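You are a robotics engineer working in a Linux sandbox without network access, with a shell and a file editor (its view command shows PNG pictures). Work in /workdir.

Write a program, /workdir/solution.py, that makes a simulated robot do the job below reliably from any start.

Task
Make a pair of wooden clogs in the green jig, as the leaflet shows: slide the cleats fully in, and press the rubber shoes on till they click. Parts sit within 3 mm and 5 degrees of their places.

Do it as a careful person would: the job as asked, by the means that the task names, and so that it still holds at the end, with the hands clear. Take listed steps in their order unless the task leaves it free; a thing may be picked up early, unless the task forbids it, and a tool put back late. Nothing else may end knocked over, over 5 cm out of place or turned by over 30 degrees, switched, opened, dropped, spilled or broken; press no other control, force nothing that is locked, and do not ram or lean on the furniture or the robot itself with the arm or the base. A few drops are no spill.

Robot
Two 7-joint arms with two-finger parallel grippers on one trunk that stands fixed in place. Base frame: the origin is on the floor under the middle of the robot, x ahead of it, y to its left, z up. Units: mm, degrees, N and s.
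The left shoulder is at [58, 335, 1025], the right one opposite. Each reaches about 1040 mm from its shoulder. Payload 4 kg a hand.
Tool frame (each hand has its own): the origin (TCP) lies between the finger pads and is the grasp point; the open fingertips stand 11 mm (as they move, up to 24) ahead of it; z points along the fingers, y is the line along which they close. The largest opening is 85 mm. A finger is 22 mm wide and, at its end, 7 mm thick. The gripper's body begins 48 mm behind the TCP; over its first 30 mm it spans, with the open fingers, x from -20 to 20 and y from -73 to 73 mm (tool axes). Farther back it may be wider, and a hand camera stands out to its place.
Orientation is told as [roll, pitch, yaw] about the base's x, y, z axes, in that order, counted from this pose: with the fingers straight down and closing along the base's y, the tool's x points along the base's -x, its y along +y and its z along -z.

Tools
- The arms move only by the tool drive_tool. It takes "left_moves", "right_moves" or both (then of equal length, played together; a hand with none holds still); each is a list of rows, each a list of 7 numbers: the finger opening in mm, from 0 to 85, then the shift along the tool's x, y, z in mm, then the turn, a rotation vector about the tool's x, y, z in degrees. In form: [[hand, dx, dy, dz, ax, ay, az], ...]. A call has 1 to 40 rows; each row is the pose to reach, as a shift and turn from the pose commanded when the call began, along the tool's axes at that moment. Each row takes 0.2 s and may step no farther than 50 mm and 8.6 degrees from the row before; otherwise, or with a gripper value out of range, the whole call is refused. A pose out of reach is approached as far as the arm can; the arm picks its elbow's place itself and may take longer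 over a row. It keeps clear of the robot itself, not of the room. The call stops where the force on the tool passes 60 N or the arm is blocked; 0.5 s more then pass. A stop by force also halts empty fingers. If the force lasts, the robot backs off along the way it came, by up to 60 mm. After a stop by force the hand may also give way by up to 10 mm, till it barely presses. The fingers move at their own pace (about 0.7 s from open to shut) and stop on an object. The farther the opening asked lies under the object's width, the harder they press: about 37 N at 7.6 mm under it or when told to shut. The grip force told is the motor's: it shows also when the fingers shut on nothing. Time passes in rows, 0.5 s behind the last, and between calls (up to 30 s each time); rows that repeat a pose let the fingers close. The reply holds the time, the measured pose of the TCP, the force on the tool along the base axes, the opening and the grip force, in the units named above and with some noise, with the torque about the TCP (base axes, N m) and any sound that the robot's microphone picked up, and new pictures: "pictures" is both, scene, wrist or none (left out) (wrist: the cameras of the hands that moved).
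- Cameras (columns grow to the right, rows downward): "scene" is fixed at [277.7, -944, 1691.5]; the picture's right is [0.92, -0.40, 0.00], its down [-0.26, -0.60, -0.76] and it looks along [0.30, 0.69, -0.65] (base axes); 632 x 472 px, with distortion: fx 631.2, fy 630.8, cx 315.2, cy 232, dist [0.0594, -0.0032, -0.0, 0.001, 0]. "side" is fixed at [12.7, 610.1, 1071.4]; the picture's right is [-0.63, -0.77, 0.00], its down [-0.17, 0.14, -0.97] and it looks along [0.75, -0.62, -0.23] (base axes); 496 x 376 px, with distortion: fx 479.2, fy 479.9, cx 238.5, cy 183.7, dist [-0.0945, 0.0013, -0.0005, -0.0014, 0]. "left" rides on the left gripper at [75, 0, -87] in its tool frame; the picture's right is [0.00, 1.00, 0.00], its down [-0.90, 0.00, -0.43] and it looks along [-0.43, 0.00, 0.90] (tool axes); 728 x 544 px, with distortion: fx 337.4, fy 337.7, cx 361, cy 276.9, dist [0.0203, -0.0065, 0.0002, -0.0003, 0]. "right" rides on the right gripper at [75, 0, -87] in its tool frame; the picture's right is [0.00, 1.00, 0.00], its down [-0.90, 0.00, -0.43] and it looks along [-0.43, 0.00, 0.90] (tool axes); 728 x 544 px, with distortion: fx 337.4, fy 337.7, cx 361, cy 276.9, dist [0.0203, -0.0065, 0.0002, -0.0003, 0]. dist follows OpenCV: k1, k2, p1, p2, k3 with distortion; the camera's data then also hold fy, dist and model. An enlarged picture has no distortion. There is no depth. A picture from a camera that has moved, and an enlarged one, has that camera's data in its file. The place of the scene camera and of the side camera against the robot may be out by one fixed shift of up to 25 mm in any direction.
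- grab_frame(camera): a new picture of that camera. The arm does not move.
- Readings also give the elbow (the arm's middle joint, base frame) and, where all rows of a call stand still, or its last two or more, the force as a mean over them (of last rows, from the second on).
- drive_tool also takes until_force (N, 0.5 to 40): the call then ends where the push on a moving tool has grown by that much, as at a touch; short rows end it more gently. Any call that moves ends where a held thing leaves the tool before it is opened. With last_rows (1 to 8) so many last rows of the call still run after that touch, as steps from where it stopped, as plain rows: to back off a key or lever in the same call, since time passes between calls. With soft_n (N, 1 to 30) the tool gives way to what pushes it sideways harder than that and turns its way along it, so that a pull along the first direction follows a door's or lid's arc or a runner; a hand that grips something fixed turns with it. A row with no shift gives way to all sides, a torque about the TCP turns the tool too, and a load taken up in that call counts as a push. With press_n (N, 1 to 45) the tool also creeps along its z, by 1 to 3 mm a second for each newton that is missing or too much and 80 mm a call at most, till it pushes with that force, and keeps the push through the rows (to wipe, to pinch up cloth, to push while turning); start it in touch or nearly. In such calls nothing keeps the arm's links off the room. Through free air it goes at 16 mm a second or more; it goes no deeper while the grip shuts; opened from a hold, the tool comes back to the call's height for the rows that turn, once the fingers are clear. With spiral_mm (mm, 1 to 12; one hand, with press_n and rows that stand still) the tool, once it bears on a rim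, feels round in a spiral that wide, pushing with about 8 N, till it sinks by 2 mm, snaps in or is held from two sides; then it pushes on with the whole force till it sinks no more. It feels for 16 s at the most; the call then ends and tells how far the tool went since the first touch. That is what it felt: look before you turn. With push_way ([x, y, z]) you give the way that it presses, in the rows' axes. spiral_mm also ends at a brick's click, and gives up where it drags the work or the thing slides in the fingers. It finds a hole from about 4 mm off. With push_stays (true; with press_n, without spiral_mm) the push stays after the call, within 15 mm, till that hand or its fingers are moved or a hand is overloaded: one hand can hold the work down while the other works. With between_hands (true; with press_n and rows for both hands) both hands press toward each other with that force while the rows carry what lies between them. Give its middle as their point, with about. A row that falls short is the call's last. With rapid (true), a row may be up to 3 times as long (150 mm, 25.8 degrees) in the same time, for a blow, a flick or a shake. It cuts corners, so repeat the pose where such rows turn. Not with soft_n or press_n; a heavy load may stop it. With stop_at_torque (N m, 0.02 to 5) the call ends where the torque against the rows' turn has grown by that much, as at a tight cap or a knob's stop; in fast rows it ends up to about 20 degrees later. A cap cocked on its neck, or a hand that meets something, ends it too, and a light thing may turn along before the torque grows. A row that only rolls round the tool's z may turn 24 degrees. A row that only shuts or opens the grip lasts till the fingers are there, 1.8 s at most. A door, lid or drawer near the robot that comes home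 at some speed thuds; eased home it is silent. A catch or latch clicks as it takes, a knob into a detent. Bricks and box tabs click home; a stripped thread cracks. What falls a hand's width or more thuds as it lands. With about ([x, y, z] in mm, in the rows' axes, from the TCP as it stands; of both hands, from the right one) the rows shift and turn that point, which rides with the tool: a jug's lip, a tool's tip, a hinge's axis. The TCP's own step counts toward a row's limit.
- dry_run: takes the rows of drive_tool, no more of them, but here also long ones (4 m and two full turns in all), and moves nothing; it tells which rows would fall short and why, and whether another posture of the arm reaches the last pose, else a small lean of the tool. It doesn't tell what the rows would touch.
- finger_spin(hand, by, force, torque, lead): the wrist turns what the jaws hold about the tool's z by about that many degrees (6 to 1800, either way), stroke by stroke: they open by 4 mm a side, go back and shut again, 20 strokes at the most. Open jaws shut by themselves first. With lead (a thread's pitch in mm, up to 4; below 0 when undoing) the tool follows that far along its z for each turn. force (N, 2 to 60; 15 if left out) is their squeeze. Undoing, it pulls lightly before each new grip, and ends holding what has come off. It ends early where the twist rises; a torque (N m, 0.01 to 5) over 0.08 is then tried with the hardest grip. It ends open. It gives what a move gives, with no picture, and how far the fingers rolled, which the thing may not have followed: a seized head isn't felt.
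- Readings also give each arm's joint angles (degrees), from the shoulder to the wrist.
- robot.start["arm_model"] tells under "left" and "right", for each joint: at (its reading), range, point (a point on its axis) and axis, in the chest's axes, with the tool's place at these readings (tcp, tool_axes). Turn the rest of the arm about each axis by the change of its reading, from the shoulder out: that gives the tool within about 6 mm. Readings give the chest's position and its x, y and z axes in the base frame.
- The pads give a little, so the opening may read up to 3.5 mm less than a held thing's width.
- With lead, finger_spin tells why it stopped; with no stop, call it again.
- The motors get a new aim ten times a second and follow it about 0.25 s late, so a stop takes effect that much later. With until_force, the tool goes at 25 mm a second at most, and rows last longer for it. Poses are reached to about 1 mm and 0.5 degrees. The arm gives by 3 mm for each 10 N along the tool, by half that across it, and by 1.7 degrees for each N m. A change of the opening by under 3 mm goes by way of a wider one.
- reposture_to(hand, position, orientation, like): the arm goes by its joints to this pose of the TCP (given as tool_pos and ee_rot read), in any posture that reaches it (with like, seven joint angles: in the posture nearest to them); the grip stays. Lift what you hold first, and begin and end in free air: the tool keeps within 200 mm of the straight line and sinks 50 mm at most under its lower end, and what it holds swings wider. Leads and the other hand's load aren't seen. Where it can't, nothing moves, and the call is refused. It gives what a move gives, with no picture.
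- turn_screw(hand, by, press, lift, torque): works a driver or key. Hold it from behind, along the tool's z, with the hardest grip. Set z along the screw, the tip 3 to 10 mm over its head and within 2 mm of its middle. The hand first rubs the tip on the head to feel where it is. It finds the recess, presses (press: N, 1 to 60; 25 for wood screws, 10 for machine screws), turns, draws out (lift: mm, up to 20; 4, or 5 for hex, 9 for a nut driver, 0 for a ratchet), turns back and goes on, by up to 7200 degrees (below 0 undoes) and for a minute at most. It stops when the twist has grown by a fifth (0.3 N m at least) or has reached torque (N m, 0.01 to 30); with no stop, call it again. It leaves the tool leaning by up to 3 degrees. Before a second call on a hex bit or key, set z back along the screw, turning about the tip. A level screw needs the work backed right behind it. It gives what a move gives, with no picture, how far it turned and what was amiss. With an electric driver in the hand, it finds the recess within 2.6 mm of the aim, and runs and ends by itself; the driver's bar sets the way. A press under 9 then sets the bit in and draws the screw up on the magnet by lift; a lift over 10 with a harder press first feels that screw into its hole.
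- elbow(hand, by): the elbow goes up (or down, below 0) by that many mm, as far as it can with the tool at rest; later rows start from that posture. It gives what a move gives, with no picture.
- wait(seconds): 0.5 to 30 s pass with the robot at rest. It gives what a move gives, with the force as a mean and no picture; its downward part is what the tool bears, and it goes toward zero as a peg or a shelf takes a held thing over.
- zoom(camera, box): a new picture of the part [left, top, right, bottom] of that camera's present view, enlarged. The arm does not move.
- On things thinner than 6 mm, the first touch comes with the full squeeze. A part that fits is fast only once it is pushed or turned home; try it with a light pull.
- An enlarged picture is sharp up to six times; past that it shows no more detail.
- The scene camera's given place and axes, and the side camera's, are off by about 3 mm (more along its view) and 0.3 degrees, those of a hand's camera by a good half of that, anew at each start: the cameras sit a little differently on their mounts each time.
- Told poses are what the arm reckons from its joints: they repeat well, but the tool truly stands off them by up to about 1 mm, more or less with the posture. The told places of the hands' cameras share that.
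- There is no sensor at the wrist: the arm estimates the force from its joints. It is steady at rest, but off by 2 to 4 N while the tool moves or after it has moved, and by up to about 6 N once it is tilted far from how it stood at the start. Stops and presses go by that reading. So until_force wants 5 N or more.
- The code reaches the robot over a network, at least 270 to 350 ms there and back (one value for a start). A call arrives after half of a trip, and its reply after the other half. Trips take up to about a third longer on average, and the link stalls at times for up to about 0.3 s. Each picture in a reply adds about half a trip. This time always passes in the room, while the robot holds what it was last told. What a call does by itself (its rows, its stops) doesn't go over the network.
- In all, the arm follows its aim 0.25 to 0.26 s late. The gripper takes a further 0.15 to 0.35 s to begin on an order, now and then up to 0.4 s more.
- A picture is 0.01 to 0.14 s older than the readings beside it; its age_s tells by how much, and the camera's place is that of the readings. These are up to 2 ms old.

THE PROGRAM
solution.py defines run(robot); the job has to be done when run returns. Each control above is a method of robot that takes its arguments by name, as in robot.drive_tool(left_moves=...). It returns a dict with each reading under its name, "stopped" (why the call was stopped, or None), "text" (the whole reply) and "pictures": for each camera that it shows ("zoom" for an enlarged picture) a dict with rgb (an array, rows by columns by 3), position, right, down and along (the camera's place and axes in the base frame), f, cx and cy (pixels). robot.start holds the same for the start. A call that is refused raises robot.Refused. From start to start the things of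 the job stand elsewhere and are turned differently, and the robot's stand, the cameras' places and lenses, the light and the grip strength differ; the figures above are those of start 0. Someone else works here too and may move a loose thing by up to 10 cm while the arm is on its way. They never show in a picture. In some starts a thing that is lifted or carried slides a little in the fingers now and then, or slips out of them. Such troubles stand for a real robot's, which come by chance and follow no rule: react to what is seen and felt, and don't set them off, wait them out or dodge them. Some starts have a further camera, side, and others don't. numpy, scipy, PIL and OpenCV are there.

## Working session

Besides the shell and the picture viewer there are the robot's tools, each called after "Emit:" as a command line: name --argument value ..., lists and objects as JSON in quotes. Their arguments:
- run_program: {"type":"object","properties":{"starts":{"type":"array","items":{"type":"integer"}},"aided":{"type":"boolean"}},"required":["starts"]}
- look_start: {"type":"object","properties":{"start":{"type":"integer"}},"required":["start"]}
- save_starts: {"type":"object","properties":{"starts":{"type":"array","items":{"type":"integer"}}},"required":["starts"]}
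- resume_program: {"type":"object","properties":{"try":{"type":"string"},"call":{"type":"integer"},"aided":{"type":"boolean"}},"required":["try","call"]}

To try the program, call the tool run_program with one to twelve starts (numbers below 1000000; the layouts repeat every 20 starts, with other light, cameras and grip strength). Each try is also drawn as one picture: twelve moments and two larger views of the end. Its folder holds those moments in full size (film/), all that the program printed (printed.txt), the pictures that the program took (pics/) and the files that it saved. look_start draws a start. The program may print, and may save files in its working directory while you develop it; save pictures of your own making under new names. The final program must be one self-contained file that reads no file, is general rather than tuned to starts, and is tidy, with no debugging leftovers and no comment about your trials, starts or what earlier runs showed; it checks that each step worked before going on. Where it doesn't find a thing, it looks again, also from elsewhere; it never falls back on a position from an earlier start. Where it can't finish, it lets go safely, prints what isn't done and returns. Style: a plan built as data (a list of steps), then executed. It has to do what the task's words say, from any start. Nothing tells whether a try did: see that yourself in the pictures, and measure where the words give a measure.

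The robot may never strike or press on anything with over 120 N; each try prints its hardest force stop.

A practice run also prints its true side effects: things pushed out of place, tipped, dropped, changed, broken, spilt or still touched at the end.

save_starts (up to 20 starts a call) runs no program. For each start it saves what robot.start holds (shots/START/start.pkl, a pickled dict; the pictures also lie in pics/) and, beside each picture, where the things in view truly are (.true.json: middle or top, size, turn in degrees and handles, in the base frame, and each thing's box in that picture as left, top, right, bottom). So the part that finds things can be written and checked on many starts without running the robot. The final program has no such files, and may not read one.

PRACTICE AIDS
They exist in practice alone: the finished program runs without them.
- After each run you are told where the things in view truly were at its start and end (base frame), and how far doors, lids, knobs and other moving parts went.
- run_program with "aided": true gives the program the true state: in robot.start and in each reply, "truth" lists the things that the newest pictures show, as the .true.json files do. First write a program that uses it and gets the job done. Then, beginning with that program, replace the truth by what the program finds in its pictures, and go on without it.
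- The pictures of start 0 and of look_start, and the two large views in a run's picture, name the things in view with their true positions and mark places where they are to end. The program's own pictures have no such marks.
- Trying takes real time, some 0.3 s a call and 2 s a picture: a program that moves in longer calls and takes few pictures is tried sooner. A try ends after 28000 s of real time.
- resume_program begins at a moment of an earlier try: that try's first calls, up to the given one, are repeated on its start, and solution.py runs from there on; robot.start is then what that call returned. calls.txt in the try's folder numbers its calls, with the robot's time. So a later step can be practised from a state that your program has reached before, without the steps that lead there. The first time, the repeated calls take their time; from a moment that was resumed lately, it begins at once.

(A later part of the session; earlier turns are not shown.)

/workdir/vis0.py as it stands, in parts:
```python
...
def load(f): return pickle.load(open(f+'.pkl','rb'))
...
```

```bash
cd /workdir; head -30 runs/010_start100/printed.txt | cut -c1-200; sed -n 8,24p runs/010_start100/trace.txt | cut -c1-330; grep -h "TROUBLE\|NOTE" runs/010_start10[123]/printed.txt | grep -v snap; grep -h "in hand" runs/010_start10[123]/printed.txt
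```

```text
[8] calibrate 1.0 [ 75.3    1.07 -89.95]
[9] jig found [706.64 -20.68 737.85   0.06  -0.08  -0.43] [142.08 120.68 100.73]
[12] calibrate 1.0 [ 77.34   0.1  -89.21]
[13] jig found [707.25 -20.87 737.85  -0.01  -0.2   -0.05] [148.03 124.26 103.95]
[14] ===== right sole
[15] detect sole [(709.2, -369.7, 748.5, 6.7, 0.99, 218, True)]
[17] detect sole [(709.6, -370.1, 748.3, 6.7, 1.0, 218, True)]
[19] detect sole [(709.4, -369.9, 748.3, 6.7, 1.0, 201, True)]
[21] take 56.0 [ 0.37  0.11 -0.51  0.09  0.    0.03] lean 15
[22] NOTE ['stopped in row 11 (right hand): the held thing left the tool; the commanded pose is now the measured one']
right sole: the part slipped out of the fingers
[22] TROUBLE the part slipped out of the fingers
[25] detect sole []
[27] detect sole [(710.6, -334.8, 751.1, 7.3, 0.68, 218, False)]
[29] detect sole [(713.5, -336.2, 749.0, 3.4, 0.64, 201, False)]
[31] detect sole [(712.0, -341.5, 751.1, 6.3, 0.62, 218, False), (710.5, -330.4, 753.3, 6.2, 0.65, 218, False)]
[33] detect sole []
right sole: no sole is in sight and in reach
[33] TROUBLE no sole is in sight and in reach
[36] detect sole []
[38] detect sole [(711.2, -334.9, 751.0, 7.3, 0.67, 218, False), (711.2, -330.6, 752.9, 4.2, 0.6, 218, False)]
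[40] detect sole [(713.3, -335.8, 749.6, 3.0, 0.63, 201, False)]
[42] detect sole [(710.7, -330.0, 753.2, 6.1, 0.66, 218, False)]
[44] detect sole []
right sole: no sole is in sight and in reach
[44] TROUBLE no sole is in sight and in reach
[47] detect sole []
[49] detect sole [(710.9, -335.0, 750.9, 7.2, 0.66, 218, False)]
[51] detect sole [(713.7, -335.8, 748.3, 3.4, 0.61, 202, False)]
[53] detect sole [(712.2, -341.8, 751.4, 6.3, 0.62, 218, False)]
10 23.7 left 12 [551.6, 269.1, 992.5] [0.0, 24.9, -179.8] F [0.9, 0.2, -0.6] M [0.03, -0.07, 0.08] 85.1 0.0 [-42.7, 38.8, -84.0, 106.0, 63.1, 60.3, -62.1] []
11 27.3 right 13 [580.0, -29.6, 999.1] [0.1, 24.9, -180.0] F [1.3, -2.7, 0.4] M [0.47, 0.22, -0.03] 85.1 0.0 [79.0, 56.2, 93.5, 84.9, -60.2, 71.1, 9.2] []
14 33.2 right 13 [552.3, -310.5, 993.4] [0.0, 24.9, 180.0] F [0.1, -1.1, 0.7] M [0.16, 0.01, -0.02] 85.1 0.1 [61.2, 38.5, 93.5, 109.8, -59.5, 59.8, 51.6] []
16 37.3 right 9 [706.0, -370.3, 902.2] [0.3, 15.2, -173.4] F [0.5, -2.0, -0.1] M [0.4, 0.11, 0.06] 80.3 0.0 [26.4, 57.6, 70.9, 74.7, -64.9, 72.5, 49.4] []
18 40.5 right 5 [706.0, -370.3, 817.8] [-0.1, 15.0, -173.3] F [0.0, -1.6, 1.6] M [0.25, 0.07, 0.1] 80.3 0.0 [25.6, 63.7, 66.6, 79.3, -71.4, 65.5, 54.8] []
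20 45.2 right 13 [705.8, -370.6, 772.5] [-0.1, 15.0, -173.4] F [0.5, -0.3, 1.2] M [0.22, 0.07, 0.16] 80.3 0.0 [25.0, 67.4, 64.2, 80.7, -75.3, 62.0, 57.6] []
21 47.4 right 1 [706.0, -370.4, 773.0] [-0.1, 15.0, -173.3] F [0.0, -1.4, 0.6] M [0.41, 0.04, 0.22] 56.0 38.7 [25.0, 67.3, 64.2, 80.6, -75.2, 62.0, 57.6] []
22 50.4 right 20 [704.8, -245.6, 819.5] [-0.2, 15.0, -175.8] F [-1.1, -1.6, -0.1] M [0.45, -0.23, 0.1] 0.0 30.8 [38.8, 64.5, 68.4, 78.9, -69.7, 64.0, 39.0] ['stopped in row 11 (right hand): the held thing left the tool; the commanded pose is now the measured one']
23 52.3 right 1 [704.9, -248.9, 819.9] [-0.1, 15.1, -176.0] F [0.8, -1.8, 0.3] M [0.37, 0.16, 0.13] 62.1 0.1 [38.6, 64.5, 68.4, 79.0, -69.7, 63.9, 39.0] []
24 55.6 right 12 [551.6, -313.5, 993.1] [0.0, 25.0, 180.0] F [2.6, -1.9, 0.6] M [0.37, 0.42, 0.12] 62.1 0.1 [61.0, 37.2, 92.4, 110.1, -58.5, 58.4, 51.2] []
26 59.3 right 6 [637.6, -310.4, 992.7] [0.1, 24.9, -180.0] F [-1.0, -2.5, 0.4] M [0.46, -0.07, 0.25] 62.1 0.1 [48.4, 44.3, 83.2, 94.6, -62.0, 63.4, 45.4] []
28 63.7 right 9 [488.1, -310.4, 992.5] [0.1, 24.9, -180.0] F [1.1, -0.9, 1.6] M [0.29, 0.28, -0.06] 62.1 0.0 [73.7, 33.2, 103.3, 120.0, -54.9, 55.3, 53.3] []
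30 68.5 right 11 [578.1, -120.6, 992.6] [0.1, 24.9, -180.0] F [-0.4, -3.6, 0.0] M [0.63, 0.0, 0.17] 62.1 0.1 [75.9, 50.8, 93.1, 96.0, -60.1, 65.4, 22.9] []
32 73.8 right 14 [577.1, -420.9, 993.1] [0.1, 25.0, -180.0] F [2.4, -2.2, 0.3] M [0.56, 0.46, 0.14] 62.1 0.0 [39.1, 37.3, 84.5, 104.0, -61.4, 62.5, 63.5] []
34 76.7 right 1 [577.1, -420.8, 993.0] [0.1, 25.0, -180.0] F [1.7, -2.4, 1.5] M [0.58, 0.42, 0.11] 69.1 0.0 [39.2, 37.3, 84.5, 104.0, -61.4, 62.5, 63.5] []
35 79.0 right 7 [552.5, -311.3, 992.6] [0.1, 25.0, -180.0] F [0.7, -3.2, 0.4] M [0.53, 0.11, 0.25] 69.1 0.1 [61.1, 38.5, 93.4, 110.0, -59.5, 59.5, 51.7] []
37 82.7 right 6 [637.2, -310.8, 993.1] [0.1, 25.0, -180.0] F [-0.8, -1.8, 0.9] M [0.19, 0.07, 0.03] 69.1 0.1 [48.7, 44.9, 84.3, 94.7, -62.8, 64.2, 45.8] []
[59] TROUBLE the cleat does not sit well in the fingers
[108] TROUBLE the cleat jams in its groove
[119] TROUBLE the cleat jams in its groove
[127] TROUBLE the cleat jams in its groove
[23]   in hand [-0.17  0.08  0.16  0.18 -0.43  0.01] 0.84 193
[40]   in hand [ 0.29 -0.03  0.19 -0.14  0.22  0.18] 0.88 197
[59]   in hand [ 0.35  0.01 -0.18 -0.04  0.12 -0.06] 0.62 224
[74]   in hand [-0.15  0.04  0.1   0.04 -0.12  0.01] 0.7 224
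[78]   in hand [ 0.01  0.    0.03  0.02 -0.04 -0.03] 0.66 224
[96]   in hand [ 0.24  0.02  0.44  0.01 -0.13  0.02] 0.73 224
[100]   in hand [-1.32 -0.09 -0.9  -0.    1.72  0.01] 0.78 224
[110]   in hand [-0.2  -0.09 -0.83  0.   -0.14 -0.  ] 0.81 224
[114]   in hand [ 0.01 -0.01  0.04 -0.01 -0.02  0.01] 0.82 224
[121]   in hand [-0.17 -0.07 -0.68  0.01 -0.12  0.  ] 0.8 224
[125]   in hand [ 0.01 -0.02  0.15 -0.01  0.08  0.01] 0.81 224
[129]   in hand [-0.1  -0.03 -0.46  0.   -0.1   0.01] 0.78 224
[133]   in hand [ 0.04 -0.01  0.1  -0.01 -0.02 -0.01] 0.81 224
[151]   in hand [ 0.01  0.05 -0.18  0.07 -0.47  0.18] 0.86 224
[155]   in hand [ 0.02  0.01 -0.04 -0.01 -0.19  0.  ] 0.84 224
[175]   in hand [-0.01  0.04 -3.69 -0.04 -0.92  0.03] 0.83 224
[179]   in hand [ 0.04 -0.02 -0.03 -0.04 -0.19 -0.01] 0.86 224
[203]   in hand [-0.55  0.07 -0.46 -0.02  0.96 -0.02] 0.93 131
[220]   in hand [-0.66  0.02 -0.24  0.    0.74  0.02] 0.86 131
[243]   in hand [-0.26 -0.    0.03 -0.01 -0.61  0.04] 0.95 131
[260]   in hand [ 0.16 -0.    0.16 -0.02  0.84 -0.07] 0.94 131
[23]   in hand [-0.08 -0.05  0.19 -0.16  0.08 -0.11] 0.89 197
[40]   in hand [ 0.01  0.05  0.31 -0.01 -0.05 -0.13] 0.91 197
[57]   in hand [-0.32  0.04 -0.62 -0.04 -0.45 -0.12] 0.78 224
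[63]   in hand [-0.01 -0.01 -0.03  0.01  0.   -0.03] 0.82 224
[81]   in hand [ 0.01  0.03  0.03  0.03 -0.38 -0.07] 0.87 224
[85]   in hand [-0.02 -0.   -0.18 -0.   -0.07 -0.07] 0.96 224
[103]   in hand [ 0.17 -0.02 -0.37 -0.04 -0.01 -0.05] 0.83 224
[109]   in hand [ 0.05 -0.01  0.15 -0.01  0.04 -0.02] 0.83 224
[128]   in hand [-0.42 -0.07 -0.01 -0.08 -0.19 -0.26] 0.83 224
[132]   in hand [ 0.02 -0.01  0.03  0.   -0.   -0.01] 0.87 224
[154]   in hand [ 0.04  0.03 -0.25 -0.11  0.97 -0.17] 0.88 131
[171]   in hand [-0.36  0.08 -2.86 -0.1  -0.13 -0.26] 0.92 131
[188]   in hand [-0.08  0.04 -0.36 -0.03 -0.65 -0.05] 0.91 131
[211]   in hand [0.01 0.09 0.96 0.   0.61 0.08] 0.99 131
[23]   in hand [ 0.21 -0.03  0.24  0.11 -0.25 -0.06] 0.87 193
[40]   in hand [ 0.04 -0.05  0.61  0.01  0.11 -0.03] 0.86 191
[57]   in hand [-0.04 -0.02 -0.08 -0.   -0.29  0.07] 0.68 224
[61]   in hand [-0.08 -0.01 -0.19 -0.   -0.1  -0.02] 0.86 224
[80]   in hand [-0.03 -0.   -0.48  0.03 -0.1  -0.03] 0.82 224
[84]   in hand [-0.04 -0.01 -0.21  0.02 -0.14 -0.04] 0.91 224
[106]   in hand [ 0.36  0.04 -0.    0.06 -0.47  0.06] 0.74 224
[111]   in hand [ 0.01  0.02  0.    0.   -0.06 -0.07] 0.83 224
[135]   in hand [ 0.18 -0.06 -0.38 -0.04 -0.48  0.13] 0.92 224
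[139]   in hand [ 0.05  0.03  0.03 -0.03 -0.11  0.05] 0.87 224
[160]   in hand [-0.35 -0.03  0.09 -0.01  0.78 -0.04] 0.81 131
[177]   in hand [-0.22  0.09 -0.27 -0.02  0.67 -0.06] 0.85 131
[194]   in hand [-0.12  0.29 -0.93 -0.05 -0.83 -0.05] 0.95 131
[212]   in hand [-1.7   0.12 -0.56  0.    6.06 -0.02] 0.92 94
```

View /workdir/runs/010_start100/film.png

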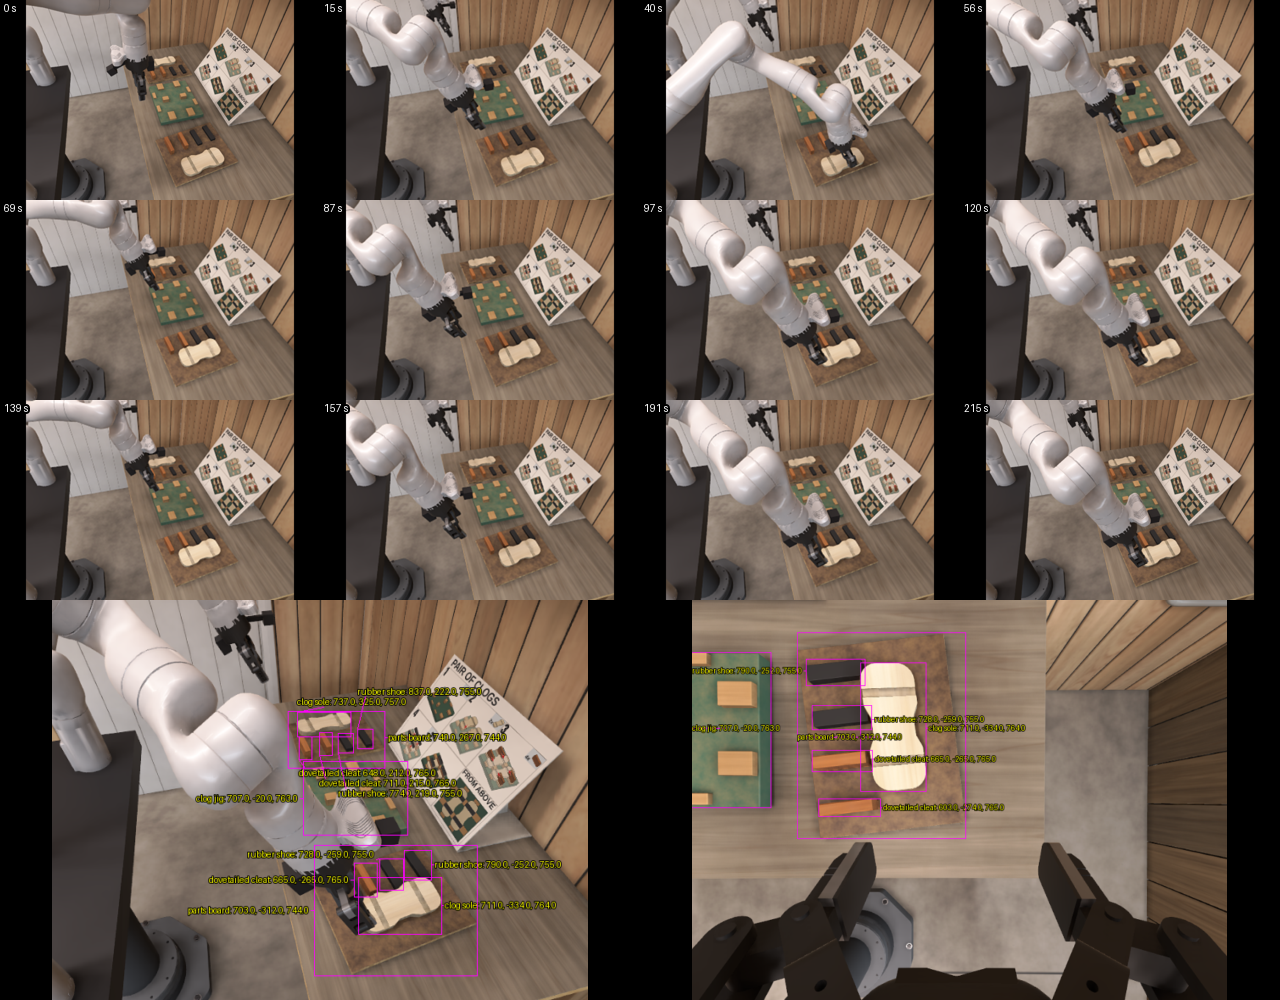

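```bash
cd /workdir && sed -n '/^\[49\]/,/^\[143\]/p' runs/010_start101/printed.txt | grep -v detect | cut -c1-150; python3 - <<'EOF'
from PIL import Image
import glob
fs=[sorted(glob.glob(f'/workdir/runs/010_start101/v{n:03d}_*.jpg'))[0] for n in (59,100,114,133)]
W=Image.new('RGB',(1800,1200))
for k,f in enumerate(fs): W.paste(Image.open(f).crop((400,400,1300,1000)),(900*(k%2),600*(k//2)))
W.save('/tmp/m.png')
EOF
```

```text
[49]   jig [705.74 -20.09 737.18  -0.14   0.25  -0.02] 0.69 231
[49]   measure sole [ 0.02 47.36 25.75  0.08  0.04  0.04] 1.0 218
[49] CHECK [ 0.02 -0.24  1.75  0.08  0.04  0.04] 1.0
[50] ===== left near cleat
[57] take 70.0 [ 0.29  0.06 -0.22 -0.15 -0.1  -0.17] lean 15
[59]   in hand [ 0.35  0.01 -0.18 -0.04  0.12 -0.06] 0.62 224
left near cleat: the cleat does not sit well in the fingers
[59] TROUBLE the cleat does not sit well in the fingers
[72] take 70.0 [ 0.1   0.34 -0.31 -0.17 -0.1  -0.11] lean 15
[74]   in hand [-0.15  0.04  0.1   0.04 -0.12  0.01] 0.7 224
[74]   jig [706.05 -19.79 737.9    0.     0.05  -0.02] 0.86 149
[74]   measure sole [-0.3  47.08 24.98  0.05  0.02  0.09] 1.0 174
[76] down [ 0.94 74.09  0.06] [-1.3  0.1  5.4]
[78]   in hand [ 0.01  0.    0.03  0.02 -0.04 -0.03] 0.66 224
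[78]   jig [706.   -19.6  738.36   0.01   0.04  -0.03] 0.85 133
[78]   measure sole [-0.22 46.93 24.66  0.02  0.05  0.09] 1.0 169
[78]   resting [ 0.    0.01 -0.02  0.05 -0.07 -0.05] 0.66 224
[78] rest [ 0.01 73.96 -0.01] [-1.4 -1.6  4. ]
[78] ready [ 0.01 73.96 -0.01] [-1.4 -1.6  4. ]
[79] push 65 [ 0.06 65.06 -0.3 ] [-0.5  1.1  3.8]
[80] push 57 [ 0.15 57.32 -0.  ] [ 1.  -0.3  3.6]
[81] push 4 [ 0.09  3.92 -0.1 ] [ 0.7 -0.6  3.1]
[82] push -4 [ 0.33  0.14 -0.2 ] [-2.2  3.6  4.5]
[86]   jig [706.11 -20.08 738.13   0.02   0.08   0.05] 0.81 248
[86]   measure cleat [-45.99  47.14  34.94   0.02  -0.06   0.07] 0.9 192
[86] CHECK [ 0.23  0.28  0.27  0.02 -0.06 -0.02] 0.9
[87] ===== left far cleat
[94] take 70.0 [ 0.62  0.11 -0.86  0.08 -0.1   0.07] lean 18
[96]   in hand [ 0.24  0.02  0.44  0.01 -0.13  0.02] 0.73 224
[96]   jig [705.99 -19.49 738.35   0.1    0.02   0.07] 0.98 140
[96]   measure sole [-0.01 46.86 24.68 -0.    0.01 -0.03] 0.99 102
[98] down [ 0.55 73.73  0.02] [-0.6 -1.9  3.9]
[100]   in hand [-1.32 -0.09 -0.9  -0.    1.72  0.01] 0.78 224
[100]   jig [706.08 -19.62 738.54   0.03   0.    -0.06] 0.96 123
[100]   measure sole [-0.1  46.74 24.66  0.01  0.    0.11] 1.0 94
[100]   resting [-1.43 -0.01 -0.01 -0.03  2.62  0.  ] 0.69 224
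[100] rest [-0.87 73.83 -0.04] [ 0.  -2.7  3.3]
[106] ready [ 0.17 73.93 -0.24] [-1.2 -1.1  0.2]
[107] push 65 [ 0.64 69.85 -0.04] [-0.8  2.8  0.8]
[108] push 76 [-0.05 75.15 -0.25] [ 0.3 -1.8 -0.3]
left far cleat: the cleat jams in its groove
[108] TROUBLE the cleat jams in its groove
[110]   in hand [-0.2  -0.09 -0.83  0.   -0.14 -0.  ] 0.81 224
[110]   jig [706.04 -19.69 738.23   0.06  -0.03   0.01] 0.95 129
[110]   measure sole [-0.08 46.8  24.55  0.01  0.02  0.02] 0.99 99
[112] down [ 0.8  73.77 -0.55] [-0.9 -0.7  4.1]
[114]   in hand [ 0.01 -0.01  0.04 -0.01 -0.02  0.01] 0.82 224
[114]   jig [706.26 -19.73 738.38   0.02   0.03  -0.01] 0.86 121
[114]   measure sole [ 0.09 46.71 24.6  -0.    0.02  0.07] 0.99 92
[114]   resting [ 0.14  0.07  0.6  -0.03  0.1   0.01] 0.74 224
[114] rest [ 0.49 73.76 -0.03] [ 0.2 -0.8  2.7]
[117] ready [-0.29 74.18 -0.05] [-1.5 -0.4  2.9]
[118] push 65 [-0.2  70.   -0.05] [-1.2  3.8  3.2]
[119] push 76 [-0.73 74.22 -0.04] [-0.7 -3.   2.7]
left far cleat: the cleat jams in its groove
[119] TROUBLE the cleat jams in its groove
[121]   in hand [-0.17 -0.07 -0.68  0.01 -0.12  0.  ] 0.8 224
[121]   jig [706.05 -19.38 738.54   0.05   0.04   0.01] 0.96 128
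[121]   measure sole [ 0.09 46.82 24.58 -0.    0.01  0.  ] 0.99 96
[123] down [ 0.87 74.21 -1.  ] [ 0.4 -1.9  4.2]
[125]   in hand [ 0.01 -0.02  0.15 -0.01  0.08  0.01] 0.81 224
[125]   jig [706.08 -19.65 738.15  -0.01   0.02  -0.07] 0.92 113
[125]   measure sole [-0.05 46.66 24.54  0.01  0.02  0.09] 1.0 92
[125]   resting [ 0.08  0.01  0.47 -0.03  0.17  0.02] 0.83 224
[125] rest [ 0.94 74.39  0.01] [-0.2 -1.8  3.3]
[125] ready [ 0.94 74.39  0.01] [-0.2 -1.8  3.3]
[126] push 65 [ 0.71 70.04  0.4 ] [-1.   3.   4.2]
[127] push 76 [ 0.18 73.97  0.21] [-0.8 -4.2  3.1]
left far cleat: the cleat jams in its groove
[127] TROUBLE the cleat jams in its groove
[129]   in hand [-0.1  -0.03 -0.46  0.   -0.1   0.01] 0.78 224
[129]   jig [705.89 -19.78 738.45   0.05   0.01   0.06] 0.98 128
[129]   measure sole [ 0.07 46.86 24.57 -0.    0.02 -0.1 ] 0.99 99
[131] down [-0.77 73.58 -0.69] [ 0.  -2.5  4.6]
[133]   in hand [ 0.04 -0.01  0.1  -0.01 -0.02 -0.01] 0.81 224
[133]   jig [706.01 -19.77 738.45   0.02   0.02   0.09] 0.92 115
[133]   measure sole [ 0.14 46.79 24.51 -0.    0.02 -0.06] 0.98 93
[133]   resting [ 0.13  0.06  0.53 -0.01  0.08 -0.02] 0.81 224
[133] rest [-0.61 73.62 -0.03] [ 0.8 -2.3  4. ]
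[133] ready [-0.61 73.62 -0.03] [ 0.8 -2.3  4. ]
[134] push 65 [-0.61 65.08 -0.03] [-0.2 -0.1  4.6]
[135] push 57 [-0.62 57.08 -0.02] [-0.9  0.3  5.3]
[136] push 4 [-0.64  3.87 -0.3 ] [0.7 1.3 4.4]
[137] push -4 [-0.67  0.1  -0.21] [-3.2  4.9  4.1]
[141]   jig [706.08 -19.75 737.77   0.07   0.1   -0.04] 0.92 200
[141]   measure cleat [46.22 47.1  34.77  0.02  0.02  0.05] 1.0 180
[141] CHECK [0.08 0.36 0.27 0.02 0.02 0.11] 1.0
[142] ===== right near cleat
```

View /tmp/m.png

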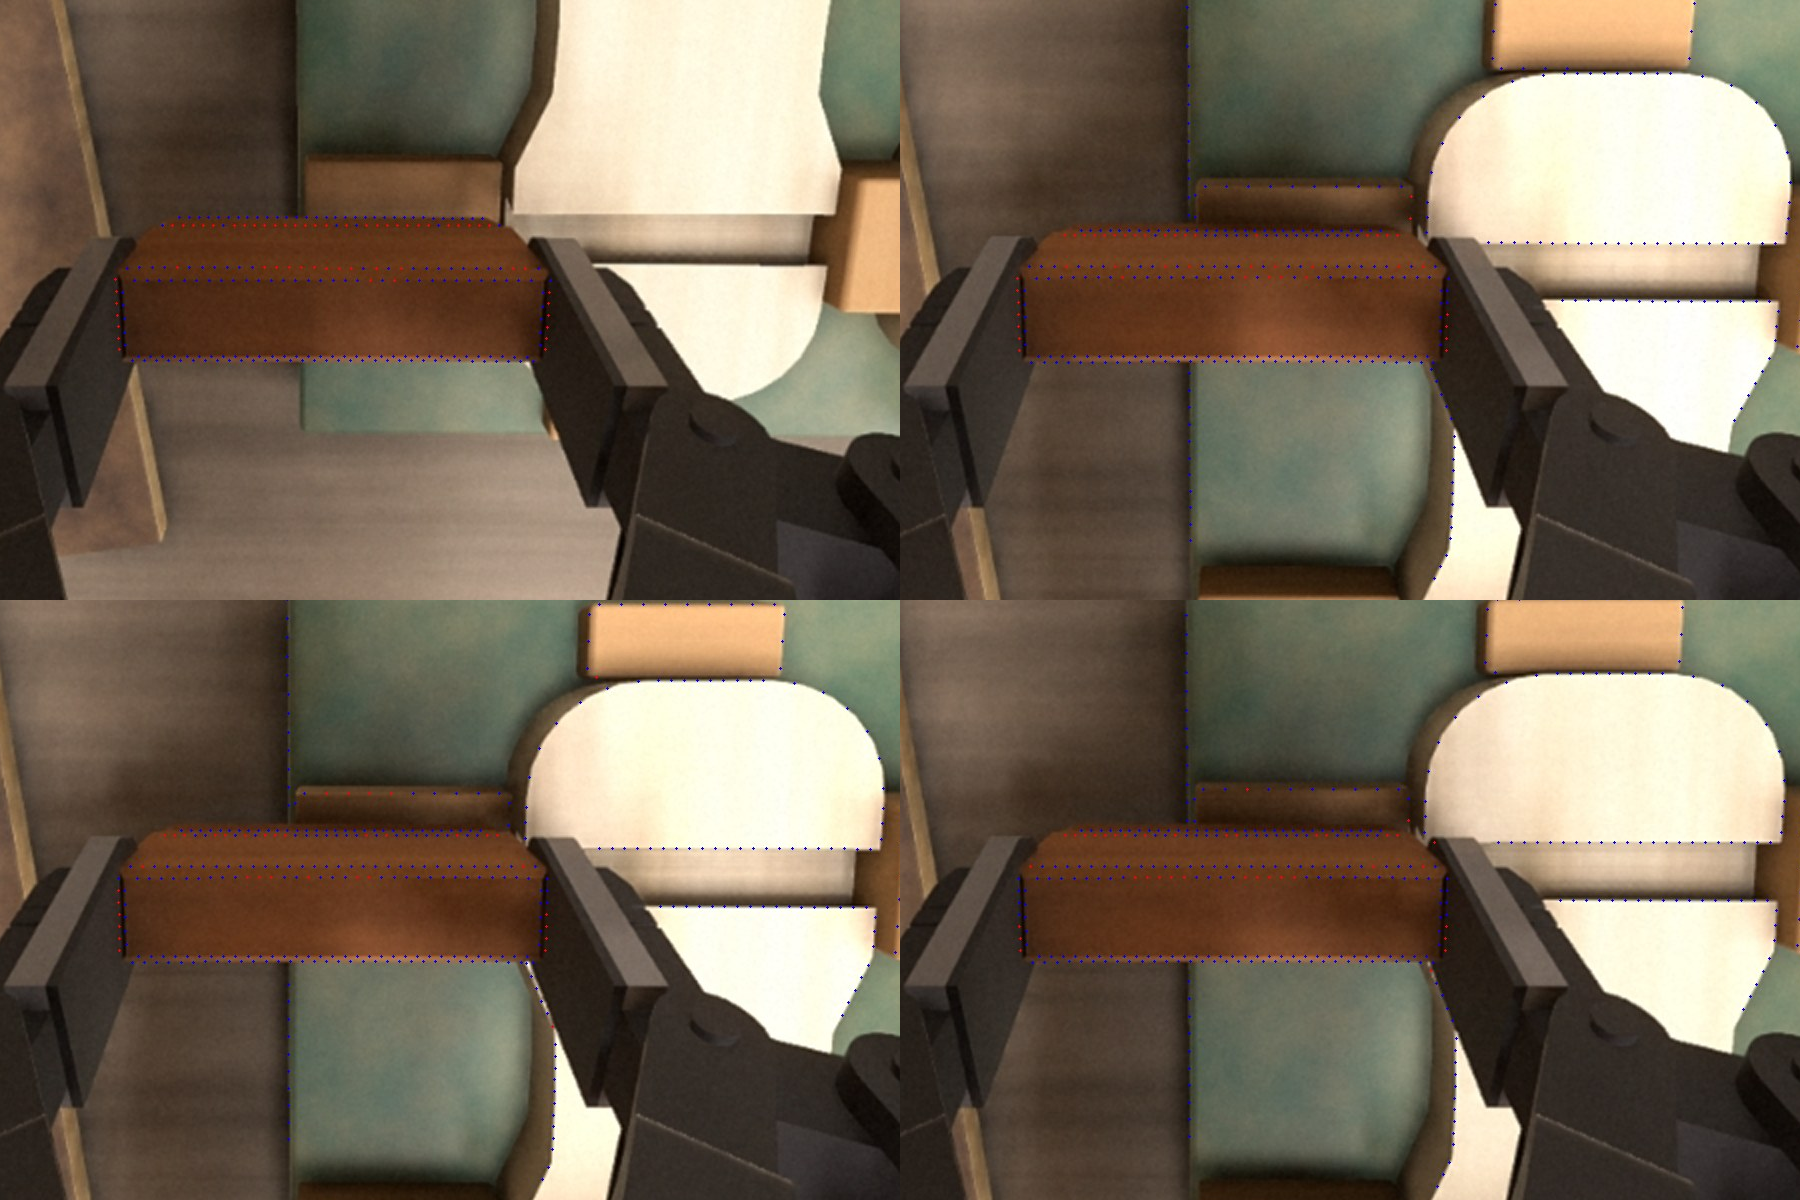

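```bash
cd /workdir && sed -n '/===== right far cleat/,/===== left near shoe/p' runs/010_start103/printed.txt | cut -c1-170; echo; grep -B4 -A8 "^\[175\]   in hand" runs/010_start101/printed.txt | cut -c1-170; grep -B3 -A8 "^\[171\]   in hand" runs/010_start102/printed.txt | cut -c1-170; grep -h "push -\|CHECK" runs/010_start10[123]/printed.txt; python3 -c "
import pickle;d=pickle.load(open('shots/7/start.pkl','rb'));print(d['arm_model']['left']['range'])"; grep -rh -A3 "dry" runs/00[2-7]*/printed.txt | head -20
```

```text
[121] ===== right far cleat
[122] detect cleat [(706.3, -242.5, 746.6, -8.1, 0.95, 114, True), (707.5, -234.3, 746.7, -8.3, 0.66, 114, False)]
[124] detect cleat [(704.1, -242.8, 744.2, -8.5, 0.71, 82, False), (721.0, -231.0, 745.7, -7.8, 0.72, 82, False)]
[127] detect cleat [(705.9, -242.7, 746.3, -8.1, 0.97, 82, True), (704.7, -249.6, 747.3, -8.6, 0.68, 82, False), (707.2, -233.5, 747.0, -8.0, 0.66, 82, False), (660.9, -7
[129] detect cleat [(703.1, -243.0, 743.5, -8.3, 0.75, 82, True)]
[131] detect cleat [(705.0, -243.2, 748.9, -8.0, 0.96, 224, True)]
[133] take 69.9 [ 0.51  0.48 -0.07 -0.19  0.   -0.05] lean 15
[135]   in hand [ 0.18 -0.06 -0.38 -0.04 -0.48  0.13] 0.92 224
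[135]   jig [707.46 -19.36 739.25  -0.05  -0.01  -0.13] 0.89 141
[135]   measure sole [ -0.42 -47.33  24.8    0.01  -0.01  -0.09] 0.98 104
[137] down [-0.02 74.34 -0.55] [-0.5 -3.7  3.7]
[139]   in hand [ 0.05  0.03  0.03 -0.03 -0.11  0.05] 0.87 224
[139]   jig [706.86 -19.9  739.58   0.01  -0.04   0.06] 0.91 110
[139]   measure sole [ -0.44 -47.1   24.67   0.     0.    -0.17] 0.96 91
[139]   resting [ 0.22  0.07  0.66 -0.03  0.08  0.1 ] 0.68 224
[139] rest [ 0.58 74.    0.01] [ 0.2 -3.3  3.4]
[141] ready [ 0.1  74.12 -0.08] [ 2.3 -1.3  2.1]
[142] push 65 [-0.18 65.48 -0.08] [ 1.3 -4.8  3.2]
[143] push 57 [-0.13 57.88 -0.18] [ 1.6 -4.   0.3]
[144] push 4 [-0.18 10.72 -0.1 ] [-0.5 -1.2  0.8]
[145] push 4 [ 0.07  5.38 -0.29] [ 2.1 -4.2  1.8]
[146] push -4 [-0.01 -0.16 -0.2 ] [ 0.5 -6.7  2.9]
[150]   jig [707.31 -19.36 739.34  -0.05  -0.     0.02] 0.9 211
[150]   measure cleat [ 45.21 -48.49  34.39   0.46   0.31  -0.92] 0.96 192
[150] CHECK [-0.35 -1.25 -0.27  0.46  0.31 -0.76] 0.96
[151] ===== right near shoe
[152] detect shoe [(768.0, -251.9, 749.2, -7.9, 0.8, 131, True), (830.6, -260.5, 749.1, -8.0, 0.8, 131, True), (770.6, -238.9, 747.8, -8.1, 0.7, 131, False), (833.5, -247
[154] detect shoe [(767.6, -251.5, 748.8, -8.1, 1.0, 94, True), (829.3, -260.1, 749.6, -7.7, 0.99, 94, True), (769.6, -238.0, 749.1, -8.1, 0.61, 94, False), (831.2, -246.
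[156] detect shoe [(767.3, -251.9, 748.3, -7.8, 0.95, 131, True), (829.2, -260.7, 748.9, -8.2, 0.86, 94, True), (768.6, -239.3, 747.2, -8.0, 0.62, 131, False), (830.4, -2
[158] take 75.6 [-0.03  0.05 -0.81  0.06  0.    0.15] lean 15
[160]   in hand [-0.35 -0.03  0.09 -0.01  0.78 -0.04] 0.81 131
[160]   jig [706.94 -19.59 739.06  -0.07  -0.05  -0.09] 0.92 163
[160]   measure cleat [-46.5  -47.35  34.48  -0.    -0.    -0.32] 0.97 158
[161] ready [ 0.06  0.24 10.76] [ 0.4 -3.   0.3]
[162] NOTE ['heard: snap']
[162] press [-0.35  0.12 -0.74] [-0.7 -2.7  1.9] True
[163] press [-0.39  0.22 -0.93] [-0.2 -1.5 12.3] True
[167]   jig [707.19 -19.45 739.17  -0.03  -0.11  -0.11] 0.87 322
[167]   measure shoe [-46.55 -47.31  57.83  -0.01  -1.13  -0.27] 1.0 131
[167] CHECK [-0.05  0.04 -0.85 -0.01 -1.13  0.04] 1.0
[168] ===== right far shoe
[169] detect shoe [(830.8, -260.5, 748.9, -8.0, 0.8, 131, True), (833.3, -247.8, 747.9, -8.0, 0.69, 127, False), (434.0, -207.7, 748.1, -17.7, 0.64, 99, False)]
[171] detect shoe [(830.0, -259.9, 748.6, -8.0, 1.0, 94, True), (831.9, -246.4, 748.8, -8.0, 0.74, 94, False), (914.1, -139.1, 752.1, -1.7, 0.62, 104, False), (913.7, -15
[173] detect shoe [(829.8, -260.6, 748.6, -8.1, 0.96, 131, True), (831.5, -248.1, 748.3, -8.0, 0.66, 131, False)]
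[175] take 75.6 [ 0.34 -0.31 -0.67 -0.07  0.2   0.22] lean 18
[177]   in hand [-0.22  0.09 -0.27 -0.02  0.67 -0.06] 0.85 131
[177]   jig [706.87 -19.27 738.77  -0.01  -0.06  -0.08] 0.83 213
[177]   measure cleat [ 45.58 -48.74  34.47   0.     0.    -0.68] 0.89 158
[178] ready [-0.14 -0.11 10.74] [ 0.1 -2.7 -1.1]
[179] NOTE ['heard: snap']
[179] press [ 0.01 -0.12 -0.47] [-0.9 -2.1  4.8] True
[180] press [-0.24 -0.16 -0.53] [ 1.  -2.7  9.3] True
[184]   jig [707.02 -19.34 738.94   0.01  -0.07  -0.01] 0.86 220
[184]   measure shoe [ 45.77 -48.55  58.24   0.24  -0.18  -0.86] 0.91 131
[184] CHECK [ 0.18  0.2  -0.43  0.24 -0.18 -0.19] 0.91
[185] ===== left near shoe

[167] detect cleat [(593.5, -317.3, 747.0, 19.4, 0.84, 82, True), (588.2, -302.6, 747.8, 19.5, 0.64, 82, False)]
[169] detect cleat [(593.2, -318.3, 746.4, 19.2, 0.93, 82, True), (588.7, -304.9, 747.3, 19.3, 0.65, 82, False)]
[171] detect cleat [(593.0, -318.3, 748.8, 19.2, 0.94, 224, True)]
[173] take 70.0 [-0.17  0.42 -0.85  0.12  0.    0.3 ] lean 15
[175]   in hand [-0.01  0.04 -3.69 -0.04 -0.92  0.03] 0.83 224
[175]   jig [707.85 -19.62 739.28   0.03  -0.09  -0.1 ] 0.93 131
[175]   measure sole [ -0.15 -47.55  24.96   0.02  -0.02  -0.05] 0.96 100
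[177] down [ 0.54 74.56 -0.45] [-1.5  0.4  4. ]
[179]   in hand [ 0.04 -0.02 -0.03 -0.04 -0.19 -0.01] 0.86 224
[179]   jig [707.28 -19.76 739.7   -0.    -0.06  -0.03] 0.88 108
[179]   measure sole [ -0.12 -47.56  24.85  -0.    -0.01  -0.09] 0.91 98
[179]   resting [ 0.28  0.09  0.8  -0.07  0.09  0.03] 0.51 224
[179] rest [ 0.78 73.86 -0.01] [-0.7  0.4  2.7]
[165] detect shoe [(785.1, -240.4, 748.7, 2.4, 1.0, 94, True), (784.5, -227.1, 748.6, 2.4, 0.68, 94, False)]
[167] detect shoe [(785.0, -240.0, 747.9, 2.5, 0.99, 131, True), (784.3, -227.8, 747.5, 2.4, 0.63, 131, False)]
[169] take 75.6 [ 0.29  0.1   0.22  0.15 -0.1  -0.2 ] lean 15
[171]   in hand [-0.36  0.08 -2.86 -0.1  -0.13 -0.26] 0.92 131
[171]   jig [706.21 -20.26 738.2   -0.14   0.07  -0.04] 0.87 213
[171]   measure cleat [ 46.98 -47.07  34.87   0.     0.    -0.28] 0.91 158
[172] ready [-0.18  0.28 10.6 ] [0.1 0.9 0.5]
[173] press [ 0.17  0.05 -0.7 ] [-1.2 -0.4  3.2] False
[174] NOTE ['heard: snap']
[174] press [ 0.39  0.09 -1.28] [-0.6 -1.   8.9] True
[178]   jig [706.71 -20.55 738.48  -0.19   0.1   -0.12] 0.89 214
[178]   measure shoe [ 46.6  -46.87  57.7    0.08  -1.09  -0.02] 1.0 131
[25] push -0.5 [ 0.42  0.14 14.16] [-1.   0.1  0.7]
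[30] CHECK [ 0.29  0.61  0.56  0.14 -0.17 -0.02] 0.99
[44] push -0.5 [ 0.35  0.73 14.32] [-2.2  1.4  0.8]
[49] CHECK [ 0.02 -0.24  1.75  0.08  0.04  0.04] 1.0
[82] push -4 [ 0.33  0.14 -0.2 ] [-2.2  3.6  4.5]
[86] CHECK [ 0.23  0.28  0.27  0.02 -0.06 -0.02] 0.9
[137] push -4 [-0.67  0.1  -0.21] [-3.2  4.9  4.1]
[141] CHECK [0.08 0.36 0.27 0.02 0.02 0.11] 1.0
[161] push -4 [-0.16 -0.05 -0.11] [-1.8 -6.4  3.1]
[165] CHECK [-0.07 -0.33 -0.11  0.01 -0.07 -0.22] 0.89
[187] push -4 [ 0.09 -0.57  0.1 ] [-2.4 -5.2  2.4]
[191] CHECK [-0.31  0.47 -0.2   0.17 -0.04 -0.19] 0.88
[210] CHECK [ 0.51  0.15 -1.43  0.01 -1.15  0.15] 1.0
[233] CHECK [-0.08  0.26 -1.31 -0.1  -1.33  0.04] 0.99
[250] CHECK [ 0.13  0.01 -0.9  -0.09 -1.03  0.25] 1.0
[267] CHECK [ 0.41 -0.07 -0.62 -0.14 -1.94  0.13] 0.94
[25] push -0.5 [-0.59 -0.49 13.36] [ 0.4 -0.1 -1.5]
[30] CHECK [ 0.44  0.39  1.01 -0.18  0.05 -0.24] 1.0
[42] push -0.5 [ 0.08 -0.33 14.21] [-1.  -0.6 -0.7]
[47] CHECK [ 0.6  -0.26  0.83 -0.06 -0.33  0.16] 1.0
[67] push -4 [-0.46 -0.19  0.19] [-2.   4.2  4.6]
[71] CHECK [-0.36  0.09  0.01 -0.01  0.   -0.12] 0.8
[89] push -4 [-0.16 -0.1  -0.2 ] [-2.1  4.6  4.9]
[93] CHECK [-0.23  0.16  0.16  0.02  0.04 -0.05] 0.91
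[114] push -4 [-0.13 -0.08 -0.1 ] [-2.3 -6.7  2. ]
[118] CHECK [-0.01 -0.09  0.11  0.07  0.47 -0.01] 0.87
[140] push -4 [-0.02 -0.46  0.19] [-1.9 -6.1  4.9]
[144] CHECK [0.03 0.3  0.1  0.03 0.46 0.  ] 0.87
[161] CHECK [-0.37 -0.27 -1.14  0.01 -0.91 -0.03] 1.0
[178] CHECK [-0.39  0.2  -1.37  0.08 -1.09  0.26] 1.0
[199] CHECK [ 0.27 -0.07 -1.17  0.03 -0.77 -0.  ] 1.0
[224] CHECK [ 0.28 -0.03 -0.51  0.41 -0.17 -0.52] 0.95
[25] push -0.5 [ 0.1  -0.62 13.37] [ 0.1 -3.1 -0.8]
[30] CHECK [-0.12  0.52  0.64 -0.09 -0.07 -0.08] 1.0
[42] push -0.5 [-0.05 -0.14 14.2 ] [0.2 0.1 1.7]
[47] CHECK [ 0.02 -0.34  0.61  0.03  0.01 -0.21] 1.0
[66] push -4 [-0.19 -0.15  0.19] [-1.3  7.5  7.1]
[70] CHECK [-0.56 -0.16  0.33 -0.01 -0.07  0.02] 0.99
[92] push -4 [ 0.84 -0.11  0.09] [-1.9  5.7  4.8]
[96] CHECK [ 0.83  0.05  0.03  0.1   0.15 -0.04] 0.99
[116] push -4 [-0.42 -0.06  0.2 ] [-1.1 -9.3  2.8]
[120] CHECK [-0.49 -0.43 -0.33 -0.33  0.39  0.23] 0.96
[146] push -4 [-0.01 -0.16 -0.2 ] [ 0.5 -6.7  2.9]
[150] CHECK [-0.35 -1.25 -0.27  0.46  0.31 -0.76] 0.96
[167] CHECK [-0.05  0.04 -0.85 -0.01 -1.13  0.04] 1.0
[184] CHECK [ 0.18  0.2  -0.43  0.24 -0.18 -0.19] 0.91
[202] CHECK [ 0.39 -0.28 -1.27  0.07 -1.14  0.05] 1.0
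[224] CHECK [-0.2   0.08 -0.72  0.35 -0.24 -0.22] 0.89
[[-175.0, 175.0], [-126.0, 126.0], [-175.0, 175.0], [2.0, 145.0], [-175.0, 175.0], [-117.0, 117.0], [-175.0, 175.0]]
```

```bash
cd /workdir; awk '$1>=144 && $1<=149' runs/010_start103/trace.txt | cut -c1-200; awk '$1>=115 && $1<=119' runs/010_start103/trace.txt | cut -c1-200; grep -l dry_run runs/*/solution.py; grep -h -i "short\|reach" runs/00[2-7]*/printed.txt | head; python3 - <<'EOF'
from PIL import Image
im=Image.open('/workdir/start0/pics/000_side.png'); print(im.size)
W=Image.new('RGB',(1600,800)); W.paste(im.resize((992,752)),(0,0)); W.paste(Image.open('/workdir/start0/pics/000_scene.png').resize((632,472)),(992,0)); W.save('/tmp/m.png')
EOF
```

```text
144 279.4 right 17 [750.1, -77.8, 808.2] [0.0, 14.7, 179.3] F [-0.5, -1.2, 0.8] M [0.46, 0.0, 0.22] 69.9 42.6 [40.9, 69.0, 56.1, 51.7, -52.0, 64.6, 0.0] ["stopped in row 16 (right hand): the force on 
145 281.1 right 4 [750.3, -72.4, 808.0] [0.1, 14.8, 179.3] F [2.1, -4.2, 1.8] M [0.37, 0.21, 0.21] 69.9 42.7 [41.1, 69.3, 56.2, 50.9, -51.8, 64.9, -1.0] []
146 283.0 right 5 [750.3, -66.8, 808.1] [0.2, 14.7, 179.2] F [0.5, -6.7, 2.9] M [0.62, 0.16, 0.19] 69.9 43.0 [41.2, 69.6, 56.2, 49.7, -51.5, 65.5, -2.2] []
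147 284.4 right 2 [750.3, -67.3, 808.1] [0.1, 14.6, 179.2] F [0.2, -2.1, 1.4] M [0.44, 0.25, 0.13] 69.9 42.3 [41.2, 69.5, 56.1, 49.8, -51.5, 65.4, -2.1] []
148 285.8 right 1 [750.4, -68.2, 808.0] [0.1, 14.6, 179.2] F [0.4, -3.0, -0.9] M [0.41, 0.23, 0.15] 76.8 0.0 [41.1, 69.5, 56.1, 49.9, -51.5, 65.4, -2.0] []
149 287.5 right 4 [750.7, -68.3, 853.2] [0.1, 14.6, 179.2] F [-0.4, -2.2, -1.6] M [0.37, 0.02, 0.05] 76.8 0.2 [40.4, 66.4, 56.6, 47.1, -49.2, 69.8, -3.6] []
115 226.6 right 17 [658.1, -71.2, 808.2] [0.1, 14.8, 179.8] F [1.4, -3.9, 3.6] M [0.63, 0.23, 0.19] 69.9 42.2 [53.4, 61.2, 57.2, 76.6, -54.0, 54.7, 8.2] []
116 228.5 right 5 [658.2, -66.5, 808.6] [0.4, 14.7, 179.8] F [-1.1, -9.3, 2.8] M [0.64, 0.04, 0.39] 69.9 42.3 [53.7, 61.6, 57.3, 75.6, -53.4, 55.3, 6.9] []
117 229.7 right 2 [658.2, -66.6, 808.7] [0.4, 14.8, 179.8] F [1.1, -3.6, -0.5] M [0.49, 0.08, 0.25] 69.9 41.9 [53.6, 61.6, 57.2, 75.7, -53.4, 55.2, 7.0] []
118 231.5 right 1 [658.2, -66.6, 808.7] [0.4, 14.8, 179.8] F [0.3, -1.0, -1.6] M [0.21, 0.04, 0.21] 76.8 0.0 [53.6, 61.6, 57.2, 75.7, -53.4, 55.2, 7.0] []
119 233.2 right 4 [658.5, -66.5, 853.6] [0.4, 14.8, 179.8] F [-0.1, -1.2, -1.6] M [0.2, -0.07, 0.09] 76.8 0.0 [54.3, 58.6, 60.2, 73.6, -51.2, 60.2, 5.5] []
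runs/007_start7/solution.py
right t 5.8 [596.1 -81.3 990.3] [0.0, 18.1, -0.1] F [-0.5  0.5  0.9] M [-0.06, -0.07, 0.32] w 85.0 0.0 None ['right hand out of reach, approached as far as the arm can: row 6 (row 6: joint 6 at its end (1 is at the shoulder); short by 10.0 mm and 1.0 degrees)', "right joints allow a turn about the tool's z of: [330.0, -20.0]"]
right hand out of reach, approached as far as the arm can: row 6 (row 6: joint 6 at its end (1 is at the shoulder); short by 10.0 mm and 1.0 degrees)
right t 7.7 [597.8 -79.3 986. ] [0.0, 18.2, -0.1] F [-1.5 -1.4 -0.6] M [0.26, -0.15, 0.2] w 85.0 0.1 None ['right hand out of reach, approached as far as the arm can: row 1 (row 1: joint 6 at its end (1 is at the shoulder); short by 32.0 mm and 2.0 degrees)', "right joints allow a turn about the tool's z of: [330.0, -20.0]"]
right t 13.9 [700.2 -41.3 886.2] [0.1, -0.1, 31.4] F [ 0.2 -0.4  0.1] M [0.11, -0.03, 0.1] w 85.0 0.1 None ['right hand out of reach, approached as far as the arm can: row 5 (row 5: joint 7 at its end (1 is at the shoulder); short by 5.0 mm and 6.0 degrees)', "right joints allow a turn about the tool's z of: [350.0, 0.0]"]
right t 19.1 [699.7 -59.3 887.2] [0.0, -0.3, 34.8] F [ 0.  -0.2 -0.2] M [-0.02, -0.05, 0.08] w 85.0 0.1 None ['right hand out of reach, approached as far as the arm can: row 1 (row 1: joint 7 at its end (1 is at the shoulder); short by 18.0 mm and 4.0 degrees)', "right joints allow a turn about the tool's z of: [350.0, 0.0]"]
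right t 21.0 [689.9 -88.4 878.5] [0.1, -0.6, 40.0] F [-1.2  0.4 -0.2] M [-0.02, -0.23, 0.21] w 85.0 0.0 None ['right hand out of reach, approached as far as the arm can: row 1 (row 1: joint 7 at its end (1 is at the shoulder); short by 7.0 mm and 2.0 degrees)', "right joints allow a turn about the tool's z of: [350.0, 0.0]"]
{'stopped': None, 'text': 'every row is in reach', 'every row is in reach': '', 'pictures': {}}
(496, 376)
```

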